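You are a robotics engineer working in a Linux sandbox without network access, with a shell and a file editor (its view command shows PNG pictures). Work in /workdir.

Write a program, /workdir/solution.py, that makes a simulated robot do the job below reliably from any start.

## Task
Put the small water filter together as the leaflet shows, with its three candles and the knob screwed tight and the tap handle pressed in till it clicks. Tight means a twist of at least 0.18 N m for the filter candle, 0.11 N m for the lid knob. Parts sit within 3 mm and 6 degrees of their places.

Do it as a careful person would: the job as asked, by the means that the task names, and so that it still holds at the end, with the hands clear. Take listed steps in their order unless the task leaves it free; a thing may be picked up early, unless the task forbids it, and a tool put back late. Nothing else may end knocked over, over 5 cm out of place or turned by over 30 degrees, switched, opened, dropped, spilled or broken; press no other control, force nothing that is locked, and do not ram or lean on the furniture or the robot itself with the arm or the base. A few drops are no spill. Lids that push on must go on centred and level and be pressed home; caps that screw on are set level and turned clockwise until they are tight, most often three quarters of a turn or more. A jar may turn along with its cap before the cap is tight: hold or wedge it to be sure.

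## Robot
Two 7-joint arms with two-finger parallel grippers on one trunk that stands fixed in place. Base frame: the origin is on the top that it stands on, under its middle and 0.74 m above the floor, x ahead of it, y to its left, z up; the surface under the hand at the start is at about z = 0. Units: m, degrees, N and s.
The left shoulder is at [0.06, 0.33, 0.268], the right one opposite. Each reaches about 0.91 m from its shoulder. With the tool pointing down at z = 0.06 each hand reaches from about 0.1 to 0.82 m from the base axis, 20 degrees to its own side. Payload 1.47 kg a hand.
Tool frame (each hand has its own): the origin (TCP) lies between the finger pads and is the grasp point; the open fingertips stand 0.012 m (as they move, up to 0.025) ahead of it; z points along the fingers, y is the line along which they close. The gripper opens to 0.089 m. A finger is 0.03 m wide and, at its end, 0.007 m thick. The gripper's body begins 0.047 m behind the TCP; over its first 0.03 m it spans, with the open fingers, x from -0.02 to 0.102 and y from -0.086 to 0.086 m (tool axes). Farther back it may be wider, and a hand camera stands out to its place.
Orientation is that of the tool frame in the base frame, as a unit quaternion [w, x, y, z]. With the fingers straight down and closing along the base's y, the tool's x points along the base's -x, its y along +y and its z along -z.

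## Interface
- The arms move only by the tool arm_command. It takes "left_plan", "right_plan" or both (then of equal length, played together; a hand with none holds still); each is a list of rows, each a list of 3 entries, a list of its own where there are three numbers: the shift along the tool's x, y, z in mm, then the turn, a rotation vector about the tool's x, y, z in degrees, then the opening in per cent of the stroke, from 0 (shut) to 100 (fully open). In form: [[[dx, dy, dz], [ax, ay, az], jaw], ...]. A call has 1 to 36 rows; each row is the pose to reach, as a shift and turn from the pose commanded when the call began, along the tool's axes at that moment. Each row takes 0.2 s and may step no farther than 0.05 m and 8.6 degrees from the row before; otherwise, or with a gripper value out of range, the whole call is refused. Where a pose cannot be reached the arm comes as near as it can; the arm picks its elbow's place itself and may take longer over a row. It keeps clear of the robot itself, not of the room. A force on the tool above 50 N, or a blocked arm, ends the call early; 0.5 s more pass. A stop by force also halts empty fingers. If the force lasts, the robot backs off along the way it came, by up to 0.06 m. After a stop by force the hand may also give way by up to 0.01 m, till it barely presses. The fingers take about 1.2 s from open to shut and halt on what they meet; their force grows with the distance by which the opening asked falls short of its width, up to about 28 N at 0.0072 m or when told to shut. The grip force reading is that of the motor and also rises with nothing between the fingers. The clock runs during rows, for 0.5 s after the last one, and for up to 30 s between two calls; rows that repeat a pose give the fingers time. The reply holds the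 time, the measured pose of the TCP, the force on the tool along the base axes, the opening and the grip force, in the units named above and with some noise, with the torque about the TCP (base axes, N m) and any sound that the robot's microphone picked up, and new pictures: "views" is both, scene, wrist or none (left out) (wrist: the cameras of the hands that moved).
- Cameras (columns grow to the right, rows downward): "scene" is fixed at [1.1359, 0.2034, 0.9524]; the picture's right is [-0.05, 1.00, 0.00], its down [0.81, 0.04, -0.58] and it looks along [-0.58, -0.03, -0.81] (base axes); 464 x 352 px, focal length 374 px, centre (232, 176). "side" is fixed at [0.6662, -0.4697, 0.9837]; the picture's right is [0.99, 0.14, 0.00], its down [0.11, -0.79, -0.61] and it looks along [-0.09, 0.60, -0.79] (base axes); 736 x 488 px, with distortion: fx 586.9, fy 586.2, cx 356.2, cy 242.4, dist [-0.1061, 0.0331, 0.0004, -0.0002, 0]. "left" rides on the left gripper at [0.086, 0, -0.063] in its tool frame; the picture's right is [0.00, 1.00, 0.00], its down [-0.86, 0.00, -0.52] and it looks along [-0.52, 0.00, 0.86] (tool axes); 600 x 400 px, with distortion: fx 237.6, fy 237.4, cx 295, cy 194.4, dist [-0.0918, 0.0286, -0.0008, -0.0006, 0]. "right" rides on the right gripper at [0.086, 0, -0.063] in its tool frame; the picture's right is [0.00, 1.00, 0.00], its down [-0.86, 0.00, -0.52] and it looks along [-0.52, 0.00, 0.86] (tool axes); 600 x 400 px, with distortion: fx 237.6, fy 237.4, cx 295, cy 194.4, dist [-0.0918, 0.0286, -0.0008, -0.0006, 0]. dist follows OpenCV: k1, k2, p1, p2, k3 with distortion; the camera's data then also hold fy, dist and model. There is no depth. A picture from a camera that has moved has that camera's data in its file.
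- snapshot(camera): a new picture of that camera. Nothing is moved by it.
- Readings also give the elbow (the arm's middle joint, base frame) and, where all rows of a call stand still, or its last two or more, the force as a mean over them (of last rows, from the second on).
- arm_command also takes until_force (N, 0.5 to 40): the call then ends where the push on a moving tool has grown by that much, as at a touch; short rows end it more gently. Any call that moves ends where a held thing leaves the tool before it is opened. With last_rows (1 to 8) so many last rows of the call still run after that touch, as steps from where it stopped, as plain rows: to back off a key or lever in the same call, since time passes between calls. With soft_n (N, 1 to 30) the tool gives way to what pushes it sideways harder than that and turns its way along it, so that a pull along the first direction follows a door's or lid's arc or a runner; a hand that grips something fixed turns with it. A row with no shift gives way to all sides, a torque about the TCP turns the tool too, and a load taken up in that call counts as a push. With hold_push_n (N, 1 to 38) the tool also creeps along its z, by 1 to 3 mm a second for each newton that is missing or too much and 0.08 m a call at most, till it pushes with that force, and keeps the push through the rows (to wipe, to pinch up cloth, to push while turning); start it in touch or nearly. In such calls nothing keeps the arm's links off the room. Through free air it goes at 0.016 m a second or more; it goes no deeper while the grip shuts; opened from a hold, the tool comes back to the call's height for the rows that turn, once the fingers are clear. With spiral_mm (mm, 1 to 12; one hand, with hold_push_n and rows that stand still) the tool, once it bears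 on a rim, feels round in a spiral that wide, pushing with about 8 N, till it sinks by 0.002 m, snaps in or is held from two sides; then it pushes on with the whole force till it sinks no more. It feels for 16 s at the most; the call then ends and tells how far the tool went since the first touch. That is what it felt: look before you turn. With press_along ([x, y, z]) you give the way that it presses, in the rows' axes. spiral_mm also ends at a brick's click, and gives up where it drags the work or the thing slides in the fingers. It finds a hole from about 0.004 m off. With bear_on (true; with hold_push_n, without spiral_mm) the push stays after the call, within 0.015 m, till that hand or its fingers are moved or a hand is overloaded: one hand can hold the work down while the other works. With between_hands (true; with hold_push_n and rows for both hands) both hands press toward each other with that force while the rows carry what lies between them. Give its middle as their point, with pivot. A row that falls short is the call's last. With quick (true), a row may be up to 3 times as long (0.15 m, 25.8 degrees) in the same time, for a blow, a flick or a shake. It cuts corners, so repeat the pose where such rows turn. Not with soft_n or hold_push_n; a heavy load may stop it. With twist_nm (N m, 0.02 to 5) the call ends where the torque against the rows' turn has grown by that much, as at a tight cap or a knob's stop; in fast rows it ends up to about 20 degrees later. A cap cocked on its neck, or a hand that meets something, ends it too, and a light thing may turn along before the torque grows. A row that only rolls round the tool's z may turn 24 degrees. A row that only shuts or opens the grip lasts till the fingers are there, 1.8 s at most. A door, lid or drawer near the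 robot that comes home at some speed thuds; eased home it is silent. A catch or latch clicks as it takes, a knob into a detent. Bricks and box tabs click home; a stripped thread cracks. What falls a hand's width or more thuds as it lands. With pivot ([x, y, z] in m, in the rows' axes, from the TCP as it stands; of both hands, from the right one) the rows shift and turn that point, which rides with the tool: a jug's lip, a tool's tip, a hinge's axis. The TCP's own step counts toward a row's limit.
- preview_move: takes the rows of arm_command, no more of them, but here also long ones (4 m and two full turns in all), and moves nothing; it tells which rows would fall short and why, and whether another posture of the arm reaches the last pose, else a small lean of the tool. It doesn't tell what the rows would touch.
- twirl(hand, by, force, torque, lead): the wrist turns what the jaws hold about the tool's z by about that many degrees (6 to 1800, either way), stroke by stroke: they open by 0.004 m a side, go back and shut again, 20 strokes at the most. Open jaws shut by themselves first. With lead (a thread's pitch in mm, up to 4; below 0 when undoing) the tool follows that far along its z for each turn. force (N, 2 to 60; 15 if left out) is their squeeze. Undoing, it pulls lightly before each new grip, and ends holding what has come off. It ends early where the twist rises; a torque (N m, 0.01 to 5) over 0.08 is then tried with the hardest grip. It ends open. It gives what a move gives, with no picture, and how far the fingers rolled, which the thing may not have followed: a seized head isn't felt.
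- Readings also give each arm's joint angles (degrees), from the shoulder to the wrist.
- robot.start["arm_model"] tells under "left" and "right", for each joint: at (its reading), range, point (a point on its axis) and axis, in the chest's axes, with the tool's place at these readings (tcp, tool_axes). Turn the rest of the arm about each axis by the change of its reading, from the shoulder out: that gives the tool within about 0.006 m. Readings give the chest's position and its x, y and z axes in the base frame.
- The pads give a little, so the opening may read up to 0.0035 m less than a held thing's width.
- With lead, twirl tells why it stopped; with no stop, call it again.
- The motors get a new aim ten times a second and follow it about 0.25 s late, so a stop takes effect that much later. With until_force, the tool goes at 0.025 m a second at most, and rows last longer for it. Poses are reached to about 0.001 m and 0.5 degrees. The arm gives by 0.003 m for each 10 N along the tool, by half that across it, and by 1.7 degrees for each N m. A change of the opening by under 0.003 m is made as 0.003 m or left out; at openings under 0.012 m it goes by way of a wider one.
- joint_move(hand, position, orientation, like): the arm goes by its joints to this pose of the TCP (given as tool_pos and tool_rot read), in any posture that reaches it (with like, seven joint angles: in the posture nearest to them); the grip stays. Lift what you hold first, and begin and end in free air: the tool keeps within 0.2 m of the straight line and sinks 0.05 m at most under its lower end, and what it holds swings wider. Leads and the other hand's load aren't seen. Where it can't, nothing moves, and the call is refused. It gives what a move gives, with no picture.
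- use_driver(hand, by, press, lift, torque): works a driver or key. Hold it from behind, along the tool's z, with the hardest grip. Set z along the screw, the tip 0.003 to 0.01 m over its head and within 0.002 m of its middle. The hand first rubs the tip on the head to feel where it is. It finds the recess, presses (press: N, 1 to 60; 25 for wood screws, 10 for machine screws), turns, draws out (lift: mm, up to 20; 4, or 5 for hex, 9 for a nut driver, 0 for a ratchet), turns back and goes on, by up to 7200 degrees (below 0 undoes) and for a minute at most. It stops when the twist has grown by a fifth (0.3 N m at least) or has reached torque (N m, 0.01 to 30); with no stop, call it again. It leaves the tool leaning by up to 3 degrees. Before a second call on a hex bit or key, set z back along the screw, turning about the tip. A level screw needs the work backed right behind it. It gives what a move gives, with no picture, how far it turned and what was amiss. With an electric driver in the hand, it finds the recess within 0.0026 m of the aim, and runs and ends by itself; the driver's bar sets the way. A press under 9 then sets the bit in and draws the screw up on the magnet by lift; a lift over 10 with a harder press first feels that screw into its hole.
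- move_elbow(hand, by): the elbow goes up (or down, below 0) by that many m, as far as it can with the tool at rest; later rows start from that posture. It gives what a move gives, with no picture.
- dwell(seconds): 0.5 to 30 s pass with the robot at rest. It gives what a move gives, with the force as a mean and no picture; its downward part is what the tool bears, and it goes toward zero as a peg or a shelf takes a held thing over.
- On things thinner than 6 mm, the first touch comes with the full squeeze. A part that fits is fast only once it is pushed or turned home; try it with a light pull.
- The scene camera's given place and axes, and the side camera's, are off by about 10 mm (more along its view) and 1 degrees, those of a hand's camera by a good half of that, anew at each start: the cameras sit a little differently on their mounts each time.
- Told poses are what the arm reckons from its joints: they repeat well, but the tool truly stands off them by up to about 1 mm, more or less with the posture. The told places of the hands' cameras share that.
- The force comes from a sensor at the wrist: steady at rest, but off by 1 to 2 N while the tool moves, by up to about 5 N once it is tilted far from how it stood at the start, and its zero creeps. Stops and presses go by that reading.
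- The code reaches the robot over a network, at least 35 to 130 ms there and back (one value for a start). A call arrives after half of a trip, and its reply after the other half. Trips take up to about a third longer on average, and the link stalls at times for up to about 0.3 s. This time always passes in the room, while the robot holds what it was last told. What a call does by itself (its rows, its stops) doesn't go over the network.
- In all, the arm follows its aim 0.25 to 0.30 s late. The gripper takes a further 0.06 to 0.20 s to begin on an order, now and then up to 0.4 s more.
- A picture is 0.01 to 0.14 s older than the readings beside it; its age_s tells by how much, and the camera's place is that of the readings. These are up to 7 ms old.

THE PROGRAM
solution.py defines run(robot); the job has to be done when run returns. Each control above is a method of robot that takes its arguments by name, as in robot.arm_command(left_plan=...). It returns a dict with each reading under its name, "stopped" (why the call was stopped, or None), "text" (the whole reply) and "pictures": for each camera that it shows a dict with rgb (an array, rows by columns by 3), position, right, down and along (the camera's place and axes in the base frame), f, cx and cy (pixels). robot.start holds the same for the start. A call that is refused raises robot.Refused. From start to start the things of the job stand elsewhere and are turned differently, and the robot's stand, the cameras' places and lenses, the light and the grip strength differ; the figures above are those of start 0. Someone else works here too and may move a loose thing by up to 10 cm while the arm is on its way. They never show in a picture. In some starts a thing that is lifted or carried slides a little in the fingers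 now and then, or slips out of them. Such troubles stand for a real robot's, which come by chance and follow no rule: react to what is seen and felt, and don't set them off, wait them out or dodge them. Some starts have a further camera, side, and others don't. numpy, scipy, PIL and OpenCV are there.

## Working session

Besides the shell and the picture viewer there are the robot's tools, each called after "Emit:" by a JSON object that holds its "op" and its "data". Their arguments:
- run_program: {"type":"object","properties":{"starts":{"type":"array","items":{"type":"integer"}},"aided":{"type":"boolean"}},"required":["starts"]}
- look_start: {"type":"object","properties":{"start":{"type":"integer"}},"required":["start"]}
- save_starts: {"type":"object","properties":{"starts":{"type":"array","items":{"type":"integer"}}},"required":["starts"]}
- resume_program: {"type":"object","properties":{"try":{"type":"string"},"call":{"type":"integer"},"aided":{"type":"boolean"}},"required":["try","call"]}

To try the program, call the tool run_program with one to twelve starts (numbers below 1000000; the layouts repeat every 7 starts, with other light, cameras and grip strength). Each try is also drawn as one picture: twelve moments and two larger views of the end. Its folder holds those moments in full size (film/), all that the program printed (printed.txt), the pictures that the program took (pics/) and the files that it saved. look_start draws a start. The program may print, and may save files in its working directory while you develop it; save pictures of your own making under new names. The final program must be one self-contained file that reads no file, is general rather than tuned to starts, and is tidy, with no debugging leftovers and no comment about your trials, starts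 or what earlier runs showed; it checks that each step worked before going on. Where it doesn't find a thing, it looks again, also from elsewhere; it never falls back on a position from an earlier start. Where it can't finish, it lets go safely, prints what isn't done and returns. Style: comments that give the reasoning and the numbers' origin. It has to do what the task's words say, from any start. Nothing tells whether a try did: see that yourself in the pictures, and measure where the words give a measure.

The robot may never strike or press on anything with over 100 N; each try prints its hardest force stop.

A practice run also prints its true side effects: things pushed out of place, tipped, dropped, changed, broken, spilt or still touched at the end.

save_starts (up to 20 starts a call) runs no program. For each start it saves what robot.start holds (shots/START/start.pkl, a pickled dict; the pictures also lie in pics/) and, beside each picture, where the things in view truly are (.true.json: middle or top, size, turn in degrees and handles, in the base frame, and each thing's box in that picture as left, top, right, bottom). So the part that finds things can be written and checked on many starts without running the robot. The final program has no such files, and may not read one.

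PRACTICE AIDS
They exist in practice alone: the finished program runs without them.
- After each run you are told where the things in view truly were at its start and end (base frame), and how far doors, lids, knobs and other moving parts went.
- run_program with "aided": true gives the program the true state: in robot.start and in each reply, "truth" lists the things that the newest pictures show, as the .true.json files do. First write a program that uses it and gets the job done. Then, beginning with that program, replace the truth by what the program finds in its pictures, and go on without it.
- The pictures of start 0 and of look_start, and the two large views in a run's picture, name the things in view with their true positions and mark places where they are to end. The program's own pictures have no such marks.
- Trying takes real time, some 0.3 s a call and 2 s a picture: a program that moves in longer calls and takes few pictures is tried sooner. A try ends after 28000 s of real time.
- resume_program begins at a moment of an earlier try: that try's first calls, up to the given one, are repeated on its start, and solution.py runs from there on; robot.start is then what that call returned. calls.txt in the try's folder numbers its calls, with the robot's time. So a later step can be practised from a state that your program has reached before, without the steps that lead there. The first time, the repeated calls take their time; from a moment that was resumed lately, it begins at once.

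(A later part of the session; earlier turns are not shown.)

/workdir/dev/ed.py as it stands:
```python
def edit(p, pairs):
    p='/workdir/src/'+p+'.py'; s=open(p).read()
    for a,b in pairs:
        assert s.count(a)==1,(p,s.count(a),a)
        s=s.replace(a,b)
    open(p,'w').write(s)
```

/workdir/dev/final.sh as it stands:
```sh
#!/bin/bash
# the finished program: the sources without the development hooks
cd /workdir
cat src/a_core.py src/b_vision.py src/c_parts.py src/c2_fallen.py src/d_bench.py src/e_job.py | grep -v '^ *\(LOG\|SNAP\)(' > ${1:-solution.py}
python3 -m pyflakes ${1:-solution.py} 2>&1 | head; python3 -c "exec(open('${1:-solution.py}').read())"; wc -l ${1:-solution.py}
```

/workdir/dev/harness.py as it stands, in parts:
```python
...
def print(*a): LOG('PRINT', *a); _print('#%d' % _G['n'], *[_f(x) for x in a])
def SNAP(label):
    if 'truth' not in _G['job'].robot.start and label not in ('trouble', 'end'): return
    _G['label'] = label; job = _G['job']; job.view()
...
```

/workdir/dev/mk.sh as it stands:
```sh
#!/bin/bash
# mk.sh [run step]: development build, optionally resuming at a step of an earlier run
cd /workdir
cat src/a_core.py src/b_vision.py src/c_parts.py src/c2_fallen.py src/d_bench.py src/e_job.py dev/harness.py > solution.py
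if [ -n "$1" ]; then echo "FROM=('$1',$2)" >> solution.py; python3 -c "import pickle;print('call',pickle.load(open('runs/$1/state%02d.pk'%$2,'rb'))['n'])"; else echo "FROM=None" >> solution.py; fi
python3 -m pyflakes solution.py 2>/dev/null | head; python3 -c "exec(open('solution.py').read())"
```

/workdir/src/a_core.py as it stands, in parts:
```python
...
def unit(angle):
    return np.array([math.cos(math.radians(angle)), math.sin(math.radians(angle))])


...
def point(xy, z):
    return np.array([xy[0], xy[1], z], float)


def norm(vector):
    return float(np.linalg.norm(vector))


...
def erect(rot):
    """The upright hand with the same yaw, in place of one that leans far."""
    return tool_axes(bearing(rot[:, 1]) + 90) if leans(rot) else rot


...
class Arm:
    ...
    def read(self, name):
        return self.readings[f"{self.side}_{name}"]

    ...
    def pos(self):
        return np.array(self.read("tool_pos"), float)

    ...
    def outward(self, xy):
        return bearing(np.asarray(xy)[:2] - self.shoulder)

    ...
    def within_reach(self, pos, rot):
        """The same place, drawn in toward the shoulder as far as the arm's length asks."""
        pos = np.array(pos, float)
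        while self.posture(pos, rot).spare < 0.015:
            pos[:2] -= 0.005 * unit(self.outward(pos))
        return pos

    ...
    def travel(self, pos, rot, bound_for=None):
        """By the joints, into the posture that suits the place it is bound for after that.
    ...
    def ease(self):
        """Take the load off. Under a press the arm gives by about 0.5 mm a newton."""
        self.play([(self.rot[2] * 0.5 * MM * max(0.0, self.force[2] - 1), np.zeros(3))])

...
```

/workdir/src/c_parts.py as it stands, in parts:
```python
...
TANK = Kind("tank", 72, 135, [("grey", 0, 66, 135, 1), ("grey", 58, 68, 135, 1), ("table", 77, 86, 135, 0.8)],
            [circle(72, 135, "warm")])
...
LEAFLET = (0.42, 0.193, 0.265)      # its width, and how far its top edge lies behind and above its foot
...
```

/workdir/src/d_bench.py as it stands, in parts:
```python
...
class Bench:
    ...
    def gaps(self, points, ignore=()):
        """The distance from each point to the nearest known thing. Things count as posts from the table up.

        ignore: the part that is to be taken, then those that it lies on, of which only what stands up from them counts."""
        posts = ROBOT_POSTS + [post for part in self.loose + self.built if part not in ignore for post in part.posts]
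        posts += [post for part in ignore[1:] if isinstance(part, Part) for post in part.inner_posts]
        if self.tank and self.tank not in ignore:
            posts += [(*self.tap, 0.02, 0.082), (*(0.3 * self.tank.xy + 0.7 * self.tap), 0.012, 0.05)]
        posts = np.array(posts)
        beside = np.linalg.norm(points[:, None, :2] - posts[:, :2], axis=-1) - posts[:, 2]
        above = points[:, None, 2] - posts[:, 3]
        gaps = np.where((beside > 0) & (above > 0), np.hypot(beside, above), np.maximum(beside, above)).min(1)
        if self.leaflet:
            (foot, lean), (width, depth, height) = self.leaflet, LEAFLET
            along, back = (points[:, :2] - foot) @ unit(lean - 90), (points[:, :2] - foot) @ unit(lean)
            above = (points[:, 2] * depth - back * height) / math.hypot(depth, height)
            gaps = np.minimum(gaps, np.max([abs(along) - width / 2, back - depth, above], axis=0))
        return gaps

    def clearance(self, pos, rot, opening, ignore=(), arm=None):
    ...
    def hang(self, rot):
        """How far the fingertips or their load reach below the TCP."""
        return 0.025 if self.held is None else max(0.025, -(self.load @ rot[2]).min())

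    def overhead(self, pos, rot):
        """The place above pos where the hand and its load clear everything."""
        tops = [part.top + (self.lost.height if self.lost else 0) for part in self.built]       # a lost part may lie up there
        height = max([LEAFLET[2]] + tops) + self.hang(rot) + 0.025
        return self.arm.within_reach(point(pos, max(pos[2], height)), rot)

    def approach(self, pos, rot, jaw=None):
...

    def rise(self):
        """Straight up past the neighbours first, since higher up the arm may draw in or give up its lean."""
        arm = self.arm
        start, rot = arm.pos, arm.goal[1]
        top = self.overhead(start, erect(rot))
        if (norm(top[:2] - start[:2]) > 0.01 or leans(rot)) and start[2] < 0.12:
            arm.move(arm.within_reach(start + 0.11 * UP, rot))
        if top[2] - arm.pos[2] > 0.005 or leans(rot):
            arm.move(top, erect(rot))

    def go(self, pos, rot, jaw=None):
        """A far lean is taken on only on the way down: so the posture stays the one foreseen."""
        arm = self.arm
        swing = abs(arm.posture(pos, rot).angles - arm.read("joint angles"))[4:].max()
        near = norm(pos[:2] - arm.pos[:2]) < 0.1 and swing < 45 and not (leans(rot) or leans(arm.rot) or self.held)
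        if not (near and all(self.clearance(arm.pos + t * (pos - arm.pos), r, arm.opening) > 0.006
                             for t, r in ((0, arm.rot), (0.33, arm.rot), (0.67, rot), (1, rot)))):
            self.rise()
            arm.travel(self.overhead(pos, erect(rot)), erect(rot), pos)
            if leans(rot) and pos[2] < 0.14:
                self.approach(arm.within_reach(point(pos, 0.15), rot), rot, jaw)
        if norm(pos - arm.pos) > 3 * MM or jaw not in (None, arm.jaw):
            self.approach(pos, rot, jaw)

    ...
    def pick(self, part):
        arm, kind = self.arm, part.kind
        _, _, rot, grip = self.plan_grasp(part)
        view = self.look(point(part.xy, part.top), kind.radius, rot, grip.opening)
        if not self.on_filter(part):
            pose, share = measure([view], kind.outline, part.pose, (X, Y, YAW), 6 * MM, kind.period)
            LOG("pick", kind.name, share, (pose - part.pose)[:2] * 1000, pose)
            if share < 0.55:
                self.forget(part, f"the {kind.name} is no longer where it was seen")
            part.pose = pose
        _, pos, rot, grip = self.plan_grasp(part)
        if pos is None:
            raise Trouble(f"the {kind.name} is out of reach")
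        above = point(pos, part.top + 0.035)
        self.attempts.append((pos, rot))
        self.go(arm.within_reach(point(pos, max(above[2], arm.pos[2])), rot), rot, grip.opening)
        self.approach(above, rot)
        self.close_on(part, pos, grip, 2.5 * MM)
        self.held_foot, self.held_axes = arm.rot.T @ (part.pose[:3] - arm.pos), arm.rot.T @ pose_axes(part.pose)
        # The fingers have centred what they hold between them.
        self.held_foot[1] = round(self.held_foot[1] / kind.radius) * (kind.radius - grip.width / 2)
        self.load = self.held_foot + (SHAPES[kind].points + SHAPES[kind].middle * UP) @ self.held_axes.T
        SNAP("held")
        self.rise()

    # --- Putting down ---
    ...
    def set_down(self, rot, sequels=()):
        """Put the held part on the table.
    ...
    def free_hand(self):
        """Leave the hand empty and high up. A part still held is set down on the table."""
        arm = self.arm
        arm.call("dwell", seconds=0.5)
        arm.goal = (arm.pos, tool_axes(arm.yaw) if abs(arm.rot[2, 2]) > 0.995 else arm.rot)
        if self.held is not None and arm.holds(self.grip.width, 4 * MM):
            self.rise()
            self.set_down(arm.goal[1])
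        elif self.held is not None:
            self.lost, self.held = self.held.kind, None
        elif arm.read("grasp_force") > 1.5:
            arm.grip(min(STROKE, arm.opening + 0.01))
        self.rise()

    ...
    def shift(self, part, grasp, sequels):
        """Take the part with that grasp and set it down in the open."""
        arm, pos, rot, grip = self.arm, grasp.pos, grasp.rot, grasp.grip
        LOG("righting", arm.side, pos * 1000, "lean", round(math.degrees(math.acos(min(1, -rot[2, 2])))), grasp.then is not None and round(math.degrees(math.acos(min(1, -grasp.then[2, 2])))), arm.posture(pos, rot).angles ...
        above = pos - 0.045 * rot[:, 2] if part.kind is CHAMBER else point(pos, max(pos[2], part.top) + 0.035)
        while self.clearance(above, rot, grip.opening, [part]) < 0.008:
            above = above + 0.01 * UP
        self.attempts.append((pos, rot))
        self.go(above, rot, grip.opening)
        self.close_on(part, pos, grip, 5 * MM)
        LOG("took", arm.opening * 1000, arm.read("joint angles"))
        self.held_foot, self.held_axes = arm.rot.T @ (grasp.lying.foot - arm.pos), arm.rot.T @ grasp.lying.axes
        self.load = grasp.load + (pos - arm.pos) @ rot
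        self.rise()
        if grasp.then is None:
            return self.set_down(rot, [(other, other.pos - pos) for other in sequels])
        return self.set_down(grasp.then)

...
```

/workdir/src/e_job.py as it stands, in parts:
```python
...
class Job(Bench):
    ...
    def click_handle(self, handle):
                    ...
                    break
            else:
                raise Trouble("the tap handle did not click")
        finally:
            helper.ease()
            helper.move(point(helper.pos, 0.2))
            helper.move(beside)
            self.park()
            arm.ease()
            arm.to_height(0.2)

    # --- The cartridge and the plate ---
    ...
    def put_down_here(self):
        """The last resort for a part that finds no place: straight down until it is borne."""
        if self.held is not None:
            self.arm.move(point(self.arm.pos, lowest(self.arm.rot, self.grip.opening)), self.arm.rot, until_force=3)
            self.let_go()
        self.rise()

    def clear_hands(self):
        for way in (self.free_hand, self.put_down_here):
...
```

View /workdir/tmp/k.png

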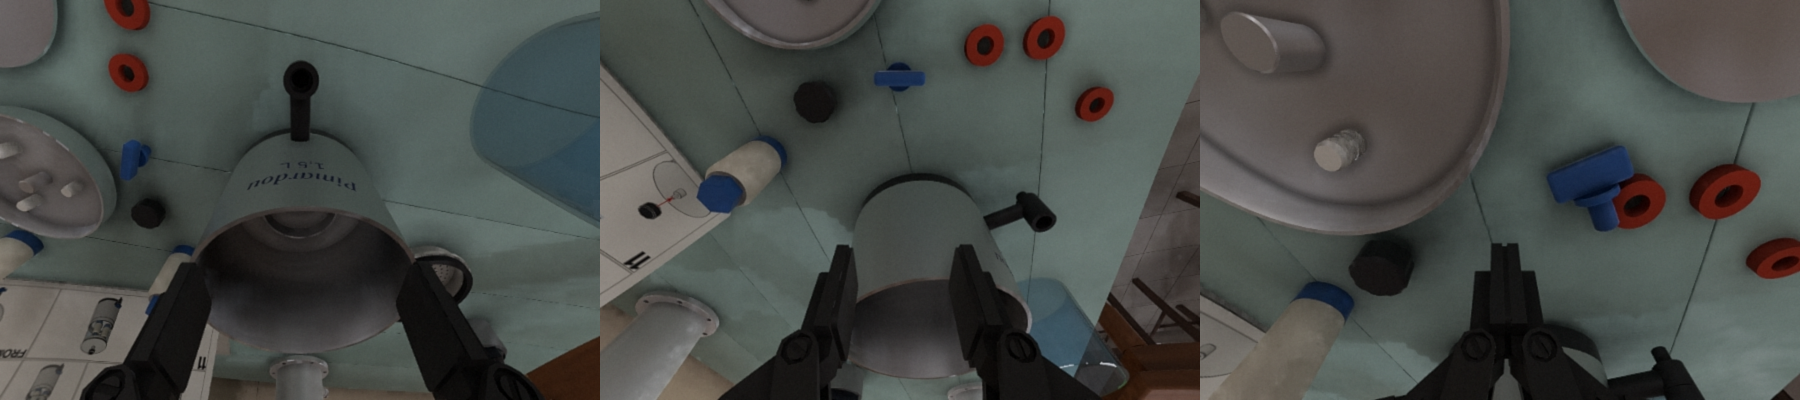

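```bash
cd /workdir; cp -r src dev/src_043; python3 - <<'E'
import sys; sys.path.insert(0,'dev')
from ed import edit
edit('d_bench',[
('''        if self.leaflet:
            (foot, lean), (width, depth, height) = self.leaflet, LEAFLET
            along, back = (points[:, :2] - foot) @ unit(lean - 90), (points[:, :2] - foot) @ unit(lean)
            above = (points[:, 2] * depth - back * height) / math.hypot(depth, height)
            gaps = np.minimum(gaps, np.max([abs(along) - width / 2, back - depth, above], axis=0))
        return gaps
''','''        return np.minimum(gaps, self.leaflet_gaps(points)) if self.leaflet else gaps

    def leaflet_gaps(self, points):
        (foot, lean), (width, depth, height) = self.leaflet, LEAFLET
        along, back = (points[:, :2] - foot) @ unit(lean - 90), (points[:, :2] - foot) @ unit(lean)
        above = (points[:, 2] * depth - back * height) / math.hypot(depth, height)
        return np.max([abs(along) - width / 2, back - depth, above], axis=0)
'''),
('''    def overhead(self, pos, rot):
        """The place above pos where the hand and its load clear everything."""
        tops = [part.top + (self.lost.height if self.lost else 0) for part in self.built]       # a lost part may lie up there
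        height = max([LEAFLET[2]] + tops) + self.hang(rot) + 0.025
        return self.arm.within_reach(point(pos, max(pos[2], height)), rot)
''','''    def overhead(self, pos, rot, low=False):
        """The place above pos where the hand and its load clear everything, or if low, all but the leaflet."""
        tops = [part.top + (self.lost.height if self.lost else 0) for part in self.built]   # a lost part may lie up there
        height = max(tops + ([part.top for part in self.loose] if low else [LEAFLET[2]])) + self.hang(rot) + 0.025
        return self.arm.within_reach(point(pos, max(pos[2], height)), rot)

    def misses_leaflet(self, pos):
        """Whether the hand can swing round the shoulder to pos just over the tank. With its load it spans 0.14 m to any side."""
        arm = self.arm
        ends = [(arm.outward(end), norm(end[:2] - arm.shoulder)) for end in (arm.pos, pos)]
        way = [point(arm.shoulder + reach * unit(swing), TANK.height + 0.025) for swing, reach in np.linspace(*ends, 12)]
        return bool(self.leaflet) and self.leaflet_gaps(np.array(way)).min() > 0.15
'''),
('''    def rise(self):
        """Straight up past the neighbours first, since higher up the arm may draw in or give up its lean."""
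        arm = self.arm
        start, rot = arm.pos, arm.goal[1]
        top = self.overhead(start, erect(rot))
''','''    def rise(self, low=False):
        """Straight up past the neighbours first, since higher up the arm may draw in or give up its lean."""
        arm = self.arm
        start, rot = arm.pos, arm.goal[1]
        top = self.overhead(start, erect(rot), low)
'''),
('''        """A far lean is taken on only on the way down: so the posture stays the one foreseen."""
''','''        """A part is carried no higher than the things on the way ask, as it may break or bounce away if it falls.

        A far lean is taken on only on the way down: so the posture stays the one foreseen."""
'''),
('''            self.rise()
            arm.travel(self.overhead(pos, erect(rot)), erect(rot), pos)
''','''            low = self.held is not None and self.misses_leaflet(pos)
            self.rise(low)
            arm.travel(self.overhead(pos, erect(rot), low), erect(rot), pos)
'''),
('''        SNAP("held")
        self.rise()
''','''        SNAP("held")
'''),
('''        self.load = grasp.load + (pos - arm.pos) @ rot
        self.rise()
''','''        self.load = grasp.load + (pos - arm.pos) @ rot
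'''),
('''            self.rise()
            self.set_down(arm.goal[1])
''','''            self.set_down(arm.goal[1])
'''),
])
edit('e_job',[
('''        arm.ease()
        short = arm.pos[2] - home
''','''        with contextlib.suppress(Trouble):      # the robot may take the seal under its fingertips for a load that it loses
            arm.ease()
        short = arm.pos[2] - home
''')])
E
grep -n "self.fetch\|self.rise\|\.rise(" src/*.py
```

```text
src/d_bench.py:192:            self.rise(low)
src/d_bench.py:534:        self.rise()
src/d_bench.py:548:        self.rise()
src/e_job.py:99:        self.fetch(HANDLE)
src/e_job.py:148:        self.fetch(CARTRIDGE)
src/e_job.py:165:        self.fetch(PLATE)
src/e_job.py:187:        self.fetch(SEAL)
src/e_job.py:256:        self.fetch(CANDLE)
src/e_job.py:260:        self.fetch(KNOB)
src/e_job.py:367:        self.fetch(GASKET)
src/e_job.py:390:        self.fetch(kind)
src/e_job.py:497:        self.rise()
```

```bash
cd /workdir; dev/mk.sh
```

```text
(no output)
```

Emit:
{"op": "run_program", "data": {"starts": [114,115]}}

```text
start 114: the program ran to its end; ended at 1276 s after 839 calls; force stops 0; side effects: none; picture: runs/044_start114/film.png
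truly, at the start (base frame, m): small filter tank middle [0.418, 0.039, 0.068], turned 50.0 degrees; mineral cartridge middle [0.671, 0.512, 0.049], turned 157.0 degrees; candle plate middle [0.619, 0.286, 0.017], turned 135.0 degrees; candle seal middle [0.667, 0.045, 0.004], turned 41.0 degrees; candle seal middle [0.602, -0.013, 0.004], turned -25.0 degrees; candle seal middle [0.612, 0.095, 0.004], turned 125.0 degrees; large gasket middle [0.163, 0.091, 0.029], turned -18.0 degrees; upper chamber middle [0.274, -0.117, 0.058], turned -38.0 degrees; strainer middle [0.163, 0.091, 0.012], turned -18.0 degrees; small filter lid middle [0.748, 0.156, 0.022], turned -136.0 degrees; tap handle middle [0.492, 0.141, 0.018], turned -34.0 degrees; filter candle middle [0.756, 0.392, 0.043], turned 128.0 degrees; filter candle middle [0.606, 0.437, 0.043], turned 122.0 degrees; filter candle middle [0.466, 0.204, 0.043], turned -74.0 degrees; lid knob middle [0.562, 0.202, 0.011], turned -45.0 degrees; water filter leaflet middle [0.383, 0.479, 0.133], turned 51.0 degrees
truly, at the end (base frame, m): small filter tank middle [0.418, 0.039, 0.068], turned 50.0 degrees; mineral cartridge middle [0.396, 0.058, 0.073], turned 104.0 degrees; candle plate middle [0.394, 0.058, 0.144], turned 49.0 degrees; candle seal middle [0.387, 0.023, 0.143], turned -38.0 degrees; candle seal middle [0.428, 0.071, 0.143], turned 26.0 degrees; candle seal middle [0.367, 0.082, 0.143], turned -49.0 degrees; large gasket middle [0.393, 0.059, 0.144], turned 49.0 degrees; upper chamber middle [0.393, 0.058, 0.206], turned 36.0 degrees; strainer middle [0.394, 0.058, 0.255], turned 73.0 degrees; small filter lid middle [0.395, 0.058, 0.281], turned -99.0 degrees; tap handle middle [0.486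, -0.018, 0.064], turned -130.0 degrees; filter candle middle [0.388, 0.023, 0.19], turned 104.0 degrees; filter candle middle [0.367, 0.082, 0.19], turned 96.0 degrees; filter candle middle [0.428, 0.07, 0.19], turned -68.0 degrees; lid knob middle [0.395, 0.058, 0.301], turned -40.0 degrees
#836 The filter is put together.
end at 839 1276.0 real 1920

start 115: the program ran to its end; ended at 1298 s after 854 calls; force stops 0; side effects: none; picture: runs/044_start115/film.png
truly, at the start (base frame, m): small filter tank middle [0.457, 0.075, 0.068], turned 57.0 degrees; mineral cartridge middle [0.64, 0.508, 0.049], turned 141.0 degrees; candle plate middle [0.603, 0.306, 0.017], turned 134.0 degrees; candle seal middle [0.637, 0.03, 0.004], turned 25.0 degrees; candle seal middle [0.616, 0.149, 0.004], turned -45.0 degrees; candle seal middle [0.647, 0.111, 0.004], turned 134.0 degrees; large gasket middle [0.221, 0.029, 0.029], turned -25.0 degrees; upper chamber middle [0.386, -0.156, 0.058], turned -55.0 degrees; strainer middle [0.221, 0.029, 0.012], turned -25.0 degrees; small filter lid middle [0.736, 0.191, 0.022], turned -130.0 degrees; tap handle middle [0.561, 0.195, 0.018], turned -59.0 degrees; filter candle middle [0.57, 0.446, 0.043], turned 156.0 degrees; filter candle middle [0.721, 0.36, 0.043], turned 161.0 degrees; filter candle middle [0.431, 0.273, 0.043], turned -35.0 degrees; lid knob middle [0.508, 0.246, 0.011], turned -55.0 degrees; water filter leaflet middle [0.395, 0.513, 0.133], turned 50.0 degrees
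truly, at the end (base frame, m): small filter tank middle [0.457, 0.075, 0.068], turned 57.0 degrees; mineral cartridge middle [0.433, 0.091, 0.073], turned 96.0 degrees; candle plate middle [0.432, 0.091, 0.144], turned 56.0 degrees; candle seal middle [0.402, 0.111, 0.143], turned -115.0 degrees; candle seal middle [0.463, 0.108, 0.143], turned 7.0 degrees; candle seal middle [0.429, 0.056, 0.143], turned 41.0 degrees; large gasket middle [0.433, 0.092, 0.144], turned 24.0 degrees; upper chamber middle [0.431, 0.092, 0.206], turned 19.0 degrees; strainer middle [0.432, 0.092, 0.255], turned 65.0 degrees; small filter lid middle [0.433, 0.091, 0.281], turned -92.0 degrees; tap handle middle [0.532, 0.027, 0.064], turned -124.0 degrees; filter candle middle [0.402, 0.111, 0.19], turned 132.0 degrees; filter candle middle [0.43, 0.056, 0.19], turned 149.0 degrees; filter candle middle [0.464, 0.108, 0.19], turned -33.0 degrees; lid knob middle [0.433, 0.091, 0.301], turned -49.0 degrees
#851 The filter is put together.
end at 854 1297.7 real 1911
```

```bash
cd /workdir; for r in 044_start114 044_start115; do grep "joint_move" runs/$r/moves.txt | grep -v " g0\.[0-9] " | grep -v " o0.0 " | cut -c1-75 | awk '{printf "%s ", $0; print ""}' | sed 's/ t[0-9.]* joint_move l//' | paste - - | cut -c1-150; done; cat > dev/sum.py <<'E'
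# summary of margins over runs
import re,glob,sys,collections
import numpy as np
for d in sorted(sum([glob.glob(f'/workdir/runs/{a}*') for a in sys.argv[1:]],[])):
    t=open(d+'/log.txt').read()
    sh=collections.defaultdict(list)
    for m in re.finditer(r' (check|pick) ([a-z ]+?) ([\d.]+) \[',t): sh[m[1][0]+m[2]].append(float(m[3]))
    low={k:round(min(v),2) for k,v in sh.items() if min(v)<.72}
    tight=re.findall(r'tight ([\d.]+)\n',t); top=re.findall(r' top (\S+)',t); off=re.findall(r'plate off (\S+)',t); lid=re.findall(r'lid off \[(.*?)\]',t)
    hy=[round(float(m),1) for m in re.findall(r'check tap handle \S+ \[.*?\] \[ *(\S+)',t)][:1]; ty=re.findall(r'check tank \S+ \[.*?\] \[ *(\S+)',t)[:1]
    print(d[14:],low,'tight',[round(float(x)) for x in tight],'top',[round(float(x),1) for x in top],'plate',[round(float(x),1) for x in off],'lid',[round(float(np.linalg.norm(np.array(x.split(),float))),1) for x in lid],'handle',hy and ty and round((hy[0]-float(ty[0]))%180-90,1))
E
python3 dev/sum.py 043 044
```

```text
#95  [489.8 -20.6 207.5] o37.9 g27.9 F[0.1, 0.0, -0.6]  	#151  [396.7  58.5 254.6] o13.7 g27.8 F[-0.1, 0.0, -1.8 
#193  [396.2  58.3 202.5] o13.9 g27.7 F[0.0, 0.1, -1.8] 	#227  [428.4  71.4 212.2] o26.8 g9.2 F[0.0, 0.0, 0.1] M 
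#271  [366.   82.3 212.5] o26.4 g9.9 F[-0.3, 0.1, -0.1] 	#315  [390.   23.5 211.7] o26.8 g8.9 F[0.0, 0.1, 0.0] M 
#362  [429.5  77.9 258.7] o38.4 g26.7 F[-0.2, 0.3, -1.0 	#445  [369.8  89.9 330.8] o38.9 g26.7 F[-0.3, 0.4, -1.1 
#529  [382.3  19.5 330.1] o38.4 g27.1 F[0.0, 0.6, -0.6] 	#627  [406.5 121.1 316. ] o8.9 g27.4 F[-0.4, 0.5, -0.2] 
#657  [371.1 119.6 375.9] o4.8 g26.7 F[-0.1, 0.2, -2.0] 	#683  [399.2  60.4 319.8] o13.9 g27.9 F[-0.5, 0.4, -0. 
#710  [388.2  57.5 338.3] o18.0 g28.2 F[-0.2, 0.2, -0. 	#734  [393.8  66.1 358.7] o33.1 g28.4 F[-0.5, 0.4, -0. 
#95  [531.9  26.5 210.1] o38.1 g26.9 F[0.6, 0.2, 0.8] M 	#155  [432.4  91.8 255.3] o14.1 g27.6 F[0.5, 0.4, -1.4] 
#198  [431.3  90.8 202.2] o14.1 g27.5 F[0.7, 0.5, -1.5] 	#232  [464.3 108.9 213.2] o27.3 g10.0 F[0.5, 0.0, 0.3]  
#280  [400.1 109.4 212.8] o26.7 g10.6 F[0.5, 0.0, 0.4]  	#326  [430.8  55.8 212.7] o27.3 g10.0 F[0.1, 0.2, 0.8]  
#372  [463.3 115.7 258.5] o38.4 g27.2 F[-0.2, 0.3, -0.4 	#458  [400.9 116.4 331.2] o38.7 g26.7 F[-0.1, 0.1, 0.0] 
#541  [429.5  48.8 329.7] o38.7 g26.7 F[0.3, 0.3, 0.3]  	#641  [436.6 154.4 283.3] o8.7 g27.8 F[0.0, -0.5, 0.2]  
#671  [401.4 149.8 376.9] o4.8 g26.9 F[-0.3, -0.1, -1. 	#698  [431.1  93.7 321.2] o14.1 g27.9 F[0.0, -0.7, -0. 
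#725  [430.7  92.7 338.3] o18.0 g27.8 F[-0.2, -0.1, -1 	#751  [426.8  99.3 358. ] o33.9 g27.7 F[0.3, 0.4, 0.3] 
043_start107 {'ccandle': 0.71} tight [1085, 1085, 1090, 1081] top [-0.1, 0.1, -0.2, -0.1] plate [-3.3, -1.0] lid [3.7, 0.0] handle -0.4
043_start108 {} tight [] top [] plate [] lid [] handle []
043_start109 {} tight [1089, 1084, 1087, 1082] top [0.9, 0.9, 0.8, 1.2] plate [-1.3] lid [2.2, 0.3] handle 0.4
043_start110 {'ctank': 0.71} tight [] top [] plate [] lid [] handle -0.3
043_start111 {} tight [1083, 1086, 1082, 1088] top [0.5, 0.3, 0.5, 0.6] plate [-1.2] lid [2.6, 0.5] handle -0.1
043_start112 {'pknob': 0.67} tight [1083, 1083, 1083, 1085] top [0.0, 0.1, 0.0, 0.4] plate [-0.6] lid [3.4, 0.4] handle 0.2
043_start113 {} tight [1095, 1087, 1084, 1087] top [0.5, 0.5, 0.5, 0.6] plate [-4.2, -0.1] lid [3.1, 0.3] handle 0.8
044_start114 {} tight [1084, 1085, 1083, 1092] top [0.2, 0.1, 0.0, 0.4] plate [-0.5] lid [3.9, 0.5] handle -0.1
044_start115 {'ctank': 0.71, 'ccandle': 0.69} tight [1083, 1086, 1085, 1089] top [0.0, -0.2, 0.1, -0.1] plate [-0.6] lid [4.0, 0.3] handle 0.3
```

```bash
cd /workdir; dev/final.sh tmp/final.py; awk 'length>120{c++} END{print c}' tmp/final.py; awk 'length>120{print FILENAME":"FNR": "length": "$0}' src/*.py | grep -v "LOG(" | cut -c1-210
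```

```text
python3.13: No module named pyflakes
2017 tmp/final.py
45
src/a_core.py:171: 130:         forearm = np.stack([np.sin(elbow - lift) * np.cos(swing), np.sin(elbow - lift) * np.sin(swing), -np.cos(elbow - lift)], 1)
src/a_core.py:177: 130:         angles = np.degrees([self.sign * swing[k], lift[k], 0, math.pi - elbow[k], self.sign * twist[k], pitch, self.sign * roll])
src/a_core.py:207: 123:         """A straight line, or that share of it. It starts from the measured pose, so that tracking errors don't add up."""
src/a_core.py:226: 121:         if norm(self.goal[0] - self.pos) > 3 * MM or (self.rot * self.goal[1]).sum() < 1 + 2 * math.cos(math.radians(3)):
src/b_vision.py:18: 127:         self.axes = Rotation.from_matrix(arm.rot.T @ np.stack([picture[k] for k in ("right", "down", "along")], 1)).as_matrix()
src/b_vision.py:53: 129:             "dull": np.maximum(grey, ramp(light, -0.7, -1.0) * plain), "red": ramp(red, 0.5, 0.8), "blue": ramp(blue, 0.25, 0.4),
src/b_vision.py:268: 126:     """Fit one thing that may be `slack` off the given pose (twice that in height), and turned anyhow if a period is given."""
src/b_vision.py:270: 130:     steps = [np.arange(-far, far + MM, 2 * MM) if axis in free else [0] for axis, far in ((X, slack), (Y, slack), (Z, 2 * slack))]
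src/c2_fallen.py:43: 122:     STRAINER: Shape([drum(63, 0, 20, "grey"), drum(71, 20, 24, "grey")], 12, (10,), STRAINER.marks, [(0, 20, 14, 30)], 4),
src/c2_fallen.py:47: 143:                   [("pale", 0, 14, 25, 1), ("blue", 30, 42, 25, 0.2)], [(0, 55, 39, 50), (0, 35, 39, 50), (0, 92, 26, 36), (0, 8, 39, 50)], 4),
src/c2_fallen.py:81: 127:             return [Lying(self.kind, self.middle, self.heading + side, 180 * (self.tilt > 90)) for side in range(0, 360, step)]
src/c2_fallen.py:120: 122:     best = minimize(lambda x: -score(x), start, method="Nelder-Mead", options=dict(initial_simplex=simplex, maxfev=tries))
src/c2_fallen.py:137: 136:         _, (x, y, heading) = max((climb(resting, np.array(seed), (5 * MM, 5 * MM, 20), 40) for seed in seeds), key=lambda best: best[0])
src/c2_fallen.py:153: 128:     cloud = points[np.mean([view.sample(colour or SHAPES[kind].colour, view.project(points)) for view in views], axis=0) > 0.68]
src/c2_fallen.py:158: 141:                              np.array([*cloud.mean(0), bearing(axis), math.degrees(math.acos(axis[2]))]), (0.006, 0.006, 0.006, 15, 15), 250)
src/c_parts.py:35: 124: CHAMBER = Kind("chamber", 67.5, 115, [("tint", 60, 66, 15, 0.75), ("tint", 60, 66, 100, 0.75), ("table", 72, 80, 100, 0.5)],
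src/c_parts.py:44: 135:              inner=[(0, 0, 7, 34), *[(*stud, 6, 30) for stud in STUDS], *[(*74 * unit(angle), 5.5, 30) for angle in range(0, 360, 4)]])
src/d_bench.py:36: 122:         self.arm, self.lying, self.pos, self.rot, self.grip, self.cost, self.then = arm, lying, pos, rot, grip, cost, then
src/d_bench.py:52: 123:         if floor > 0.04:            # on the filter the hand stays steep, and may need the pads' edges to get into a corner
src/d_bench.py:75: 122:                 for pitch in (full, 0.8 * full if tilt > 150 else full - shape.slant) if tilt and side % 180 == 0 else ():
src/d_bench.py:77: 126:                     drop = lowest(back @ rot, grip.width) - shape.height(back @ lying.axes) - (back @ (pos - lying.middle))[2]
src/d_bench.py:78: 124:                     if drop < (0.003 if shape.slant < 8 and tilt < 150 else 0.012) and abs(pitch - lean) < 70 and pitch > 0:
src/d_bench.py:105: 123:         ignore: the part that is to be taken, then those that it lies on, of which only what stands up from them counts."""
src/d_bench.py:148: 122:         tops = [part.top + (self.lost.height if self.lost else 0) for part in self.built]   # a lost part may lie up there
src/d_bench.py:153: 129:         """Whether the hand can swing round the shoulder to pos just over the tank. With its load it spans 0.14 m to any side."""
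src/d_bench.py:156: 121:         way = [point(arm.shoulder + reach * unit(swing), TANK.height + 0.025) for swing, reach in np.linspace(*ends, 12)]
src/d_bench.py:160: 122:         """A straight line. Anything may have been moved by 10 cm meanwhile, so among the things the hand goes by feel."""
src/d_bench.py:313: 133:         posts = ROBOT_POSTS + self.tank.posts + [(*(self.tank.xy + t * (self.tap - self.tank.xy)), 0.018, 0) for t in (0.7, 0.85, 1)]
src/d_bench.py:372: 136:             for yaw, lean, side in itertools.product(part.pose[YAW] + np.array(grip.yaws), (0, 12, -12), (-90, 90) if walled else (0,)):
src/d_bench.py:381: 127:                     options.append((min(room, 0.015) + 3 * min(room - 0.003, 0) + 0.2 * min(posture.spare, 0.06) - 0.011 * rank
src/d_bench.py:382: 128:                                     - 0.006 * (lean != 0) - 0.02 * lookout[2] - 1e-5 * abs(posture.roll), room, pos, rot, grip))
src/d_bench.py:477: 127:         A part that has slid in the fingers seems to stop short, by up to some 7 mm. Whether that is all is seen afterwards."""
src/d_bench.py:491: 127:         for x, y, radius, top in [post for part in self.loose + self.built for post in part.posts] + [(*self.tap, 0.02, 0.08)]:
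src/d_bench.py:515: 123:         sequels: grasps, each with its TCP's place counted from the present one. One of them is to have room afterwards."""
src/d_bench.py:518: 135:             after = max((self.margin(grasp.arm, pos + spin @ shift, spin @ grasp.rot, grasp.grip.opening) for grasp, shift in sequels),
src/d_bench.py:521: 125:             options.append((min(margin, 0.025) + np.clip(after, -0.05, 0.03) + 0.15 * room - 3e-5 * strain, pos, spin @ rot))
src/d_bench.py:560: 128:         views = [view for view in views if view.shows(view.project(part.middle + part.shape.points @ part.axes.T)).mean() > 0.8]
src/d_bench.py:564: 121:         if kind is KNOB and abs(found.tilt - 90) > 70:      # its silhouettes are alike either way up, but its hole shows
src/d_bench.py:565: 130:             hole, ring = (np.mean([view.sample("light", view.project(point(found.xy, found.top) + circle(radius, 0, None).points))
src/d_bench.py:572: 125:             found = Lying(kind, point(found.xy, max(found.shape.height(axes), found.middle[2] - 0.004)), found.heading, rest)
src/d_bench.py:583: 127:                   or any(margin > 0.012 for *_, margin in self.landings(grasp.arm, spots, grasp.load, grasp.then, grasp.grip))]
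src/d_bench.py:586: 137:             margin = self.margin(grasp.arm, grasp.pos, grasp.rot, grasp.grip.opening, beneath) - 0.008 * self.tried(grasp.pos, grasp.rot)
src/e_job.py:84: 122:         views = [self.look(point(tank.xy, tank.top), TANK.radius, tool_axes(tank.pose[YAW] + side)) for side in (-60, 60)]
src/e_job.py:157: 122:         part.pose = self.check("cartridge", views, [STEM], part.pose, (X, Y, Z), (24 if self.lost else 4) * MM, least=0.4)
src/e_job.py:209: 123:         with contextlib.suppress(Trouble):      # the robot may take the seal under its fingertips for a load that it loses
```

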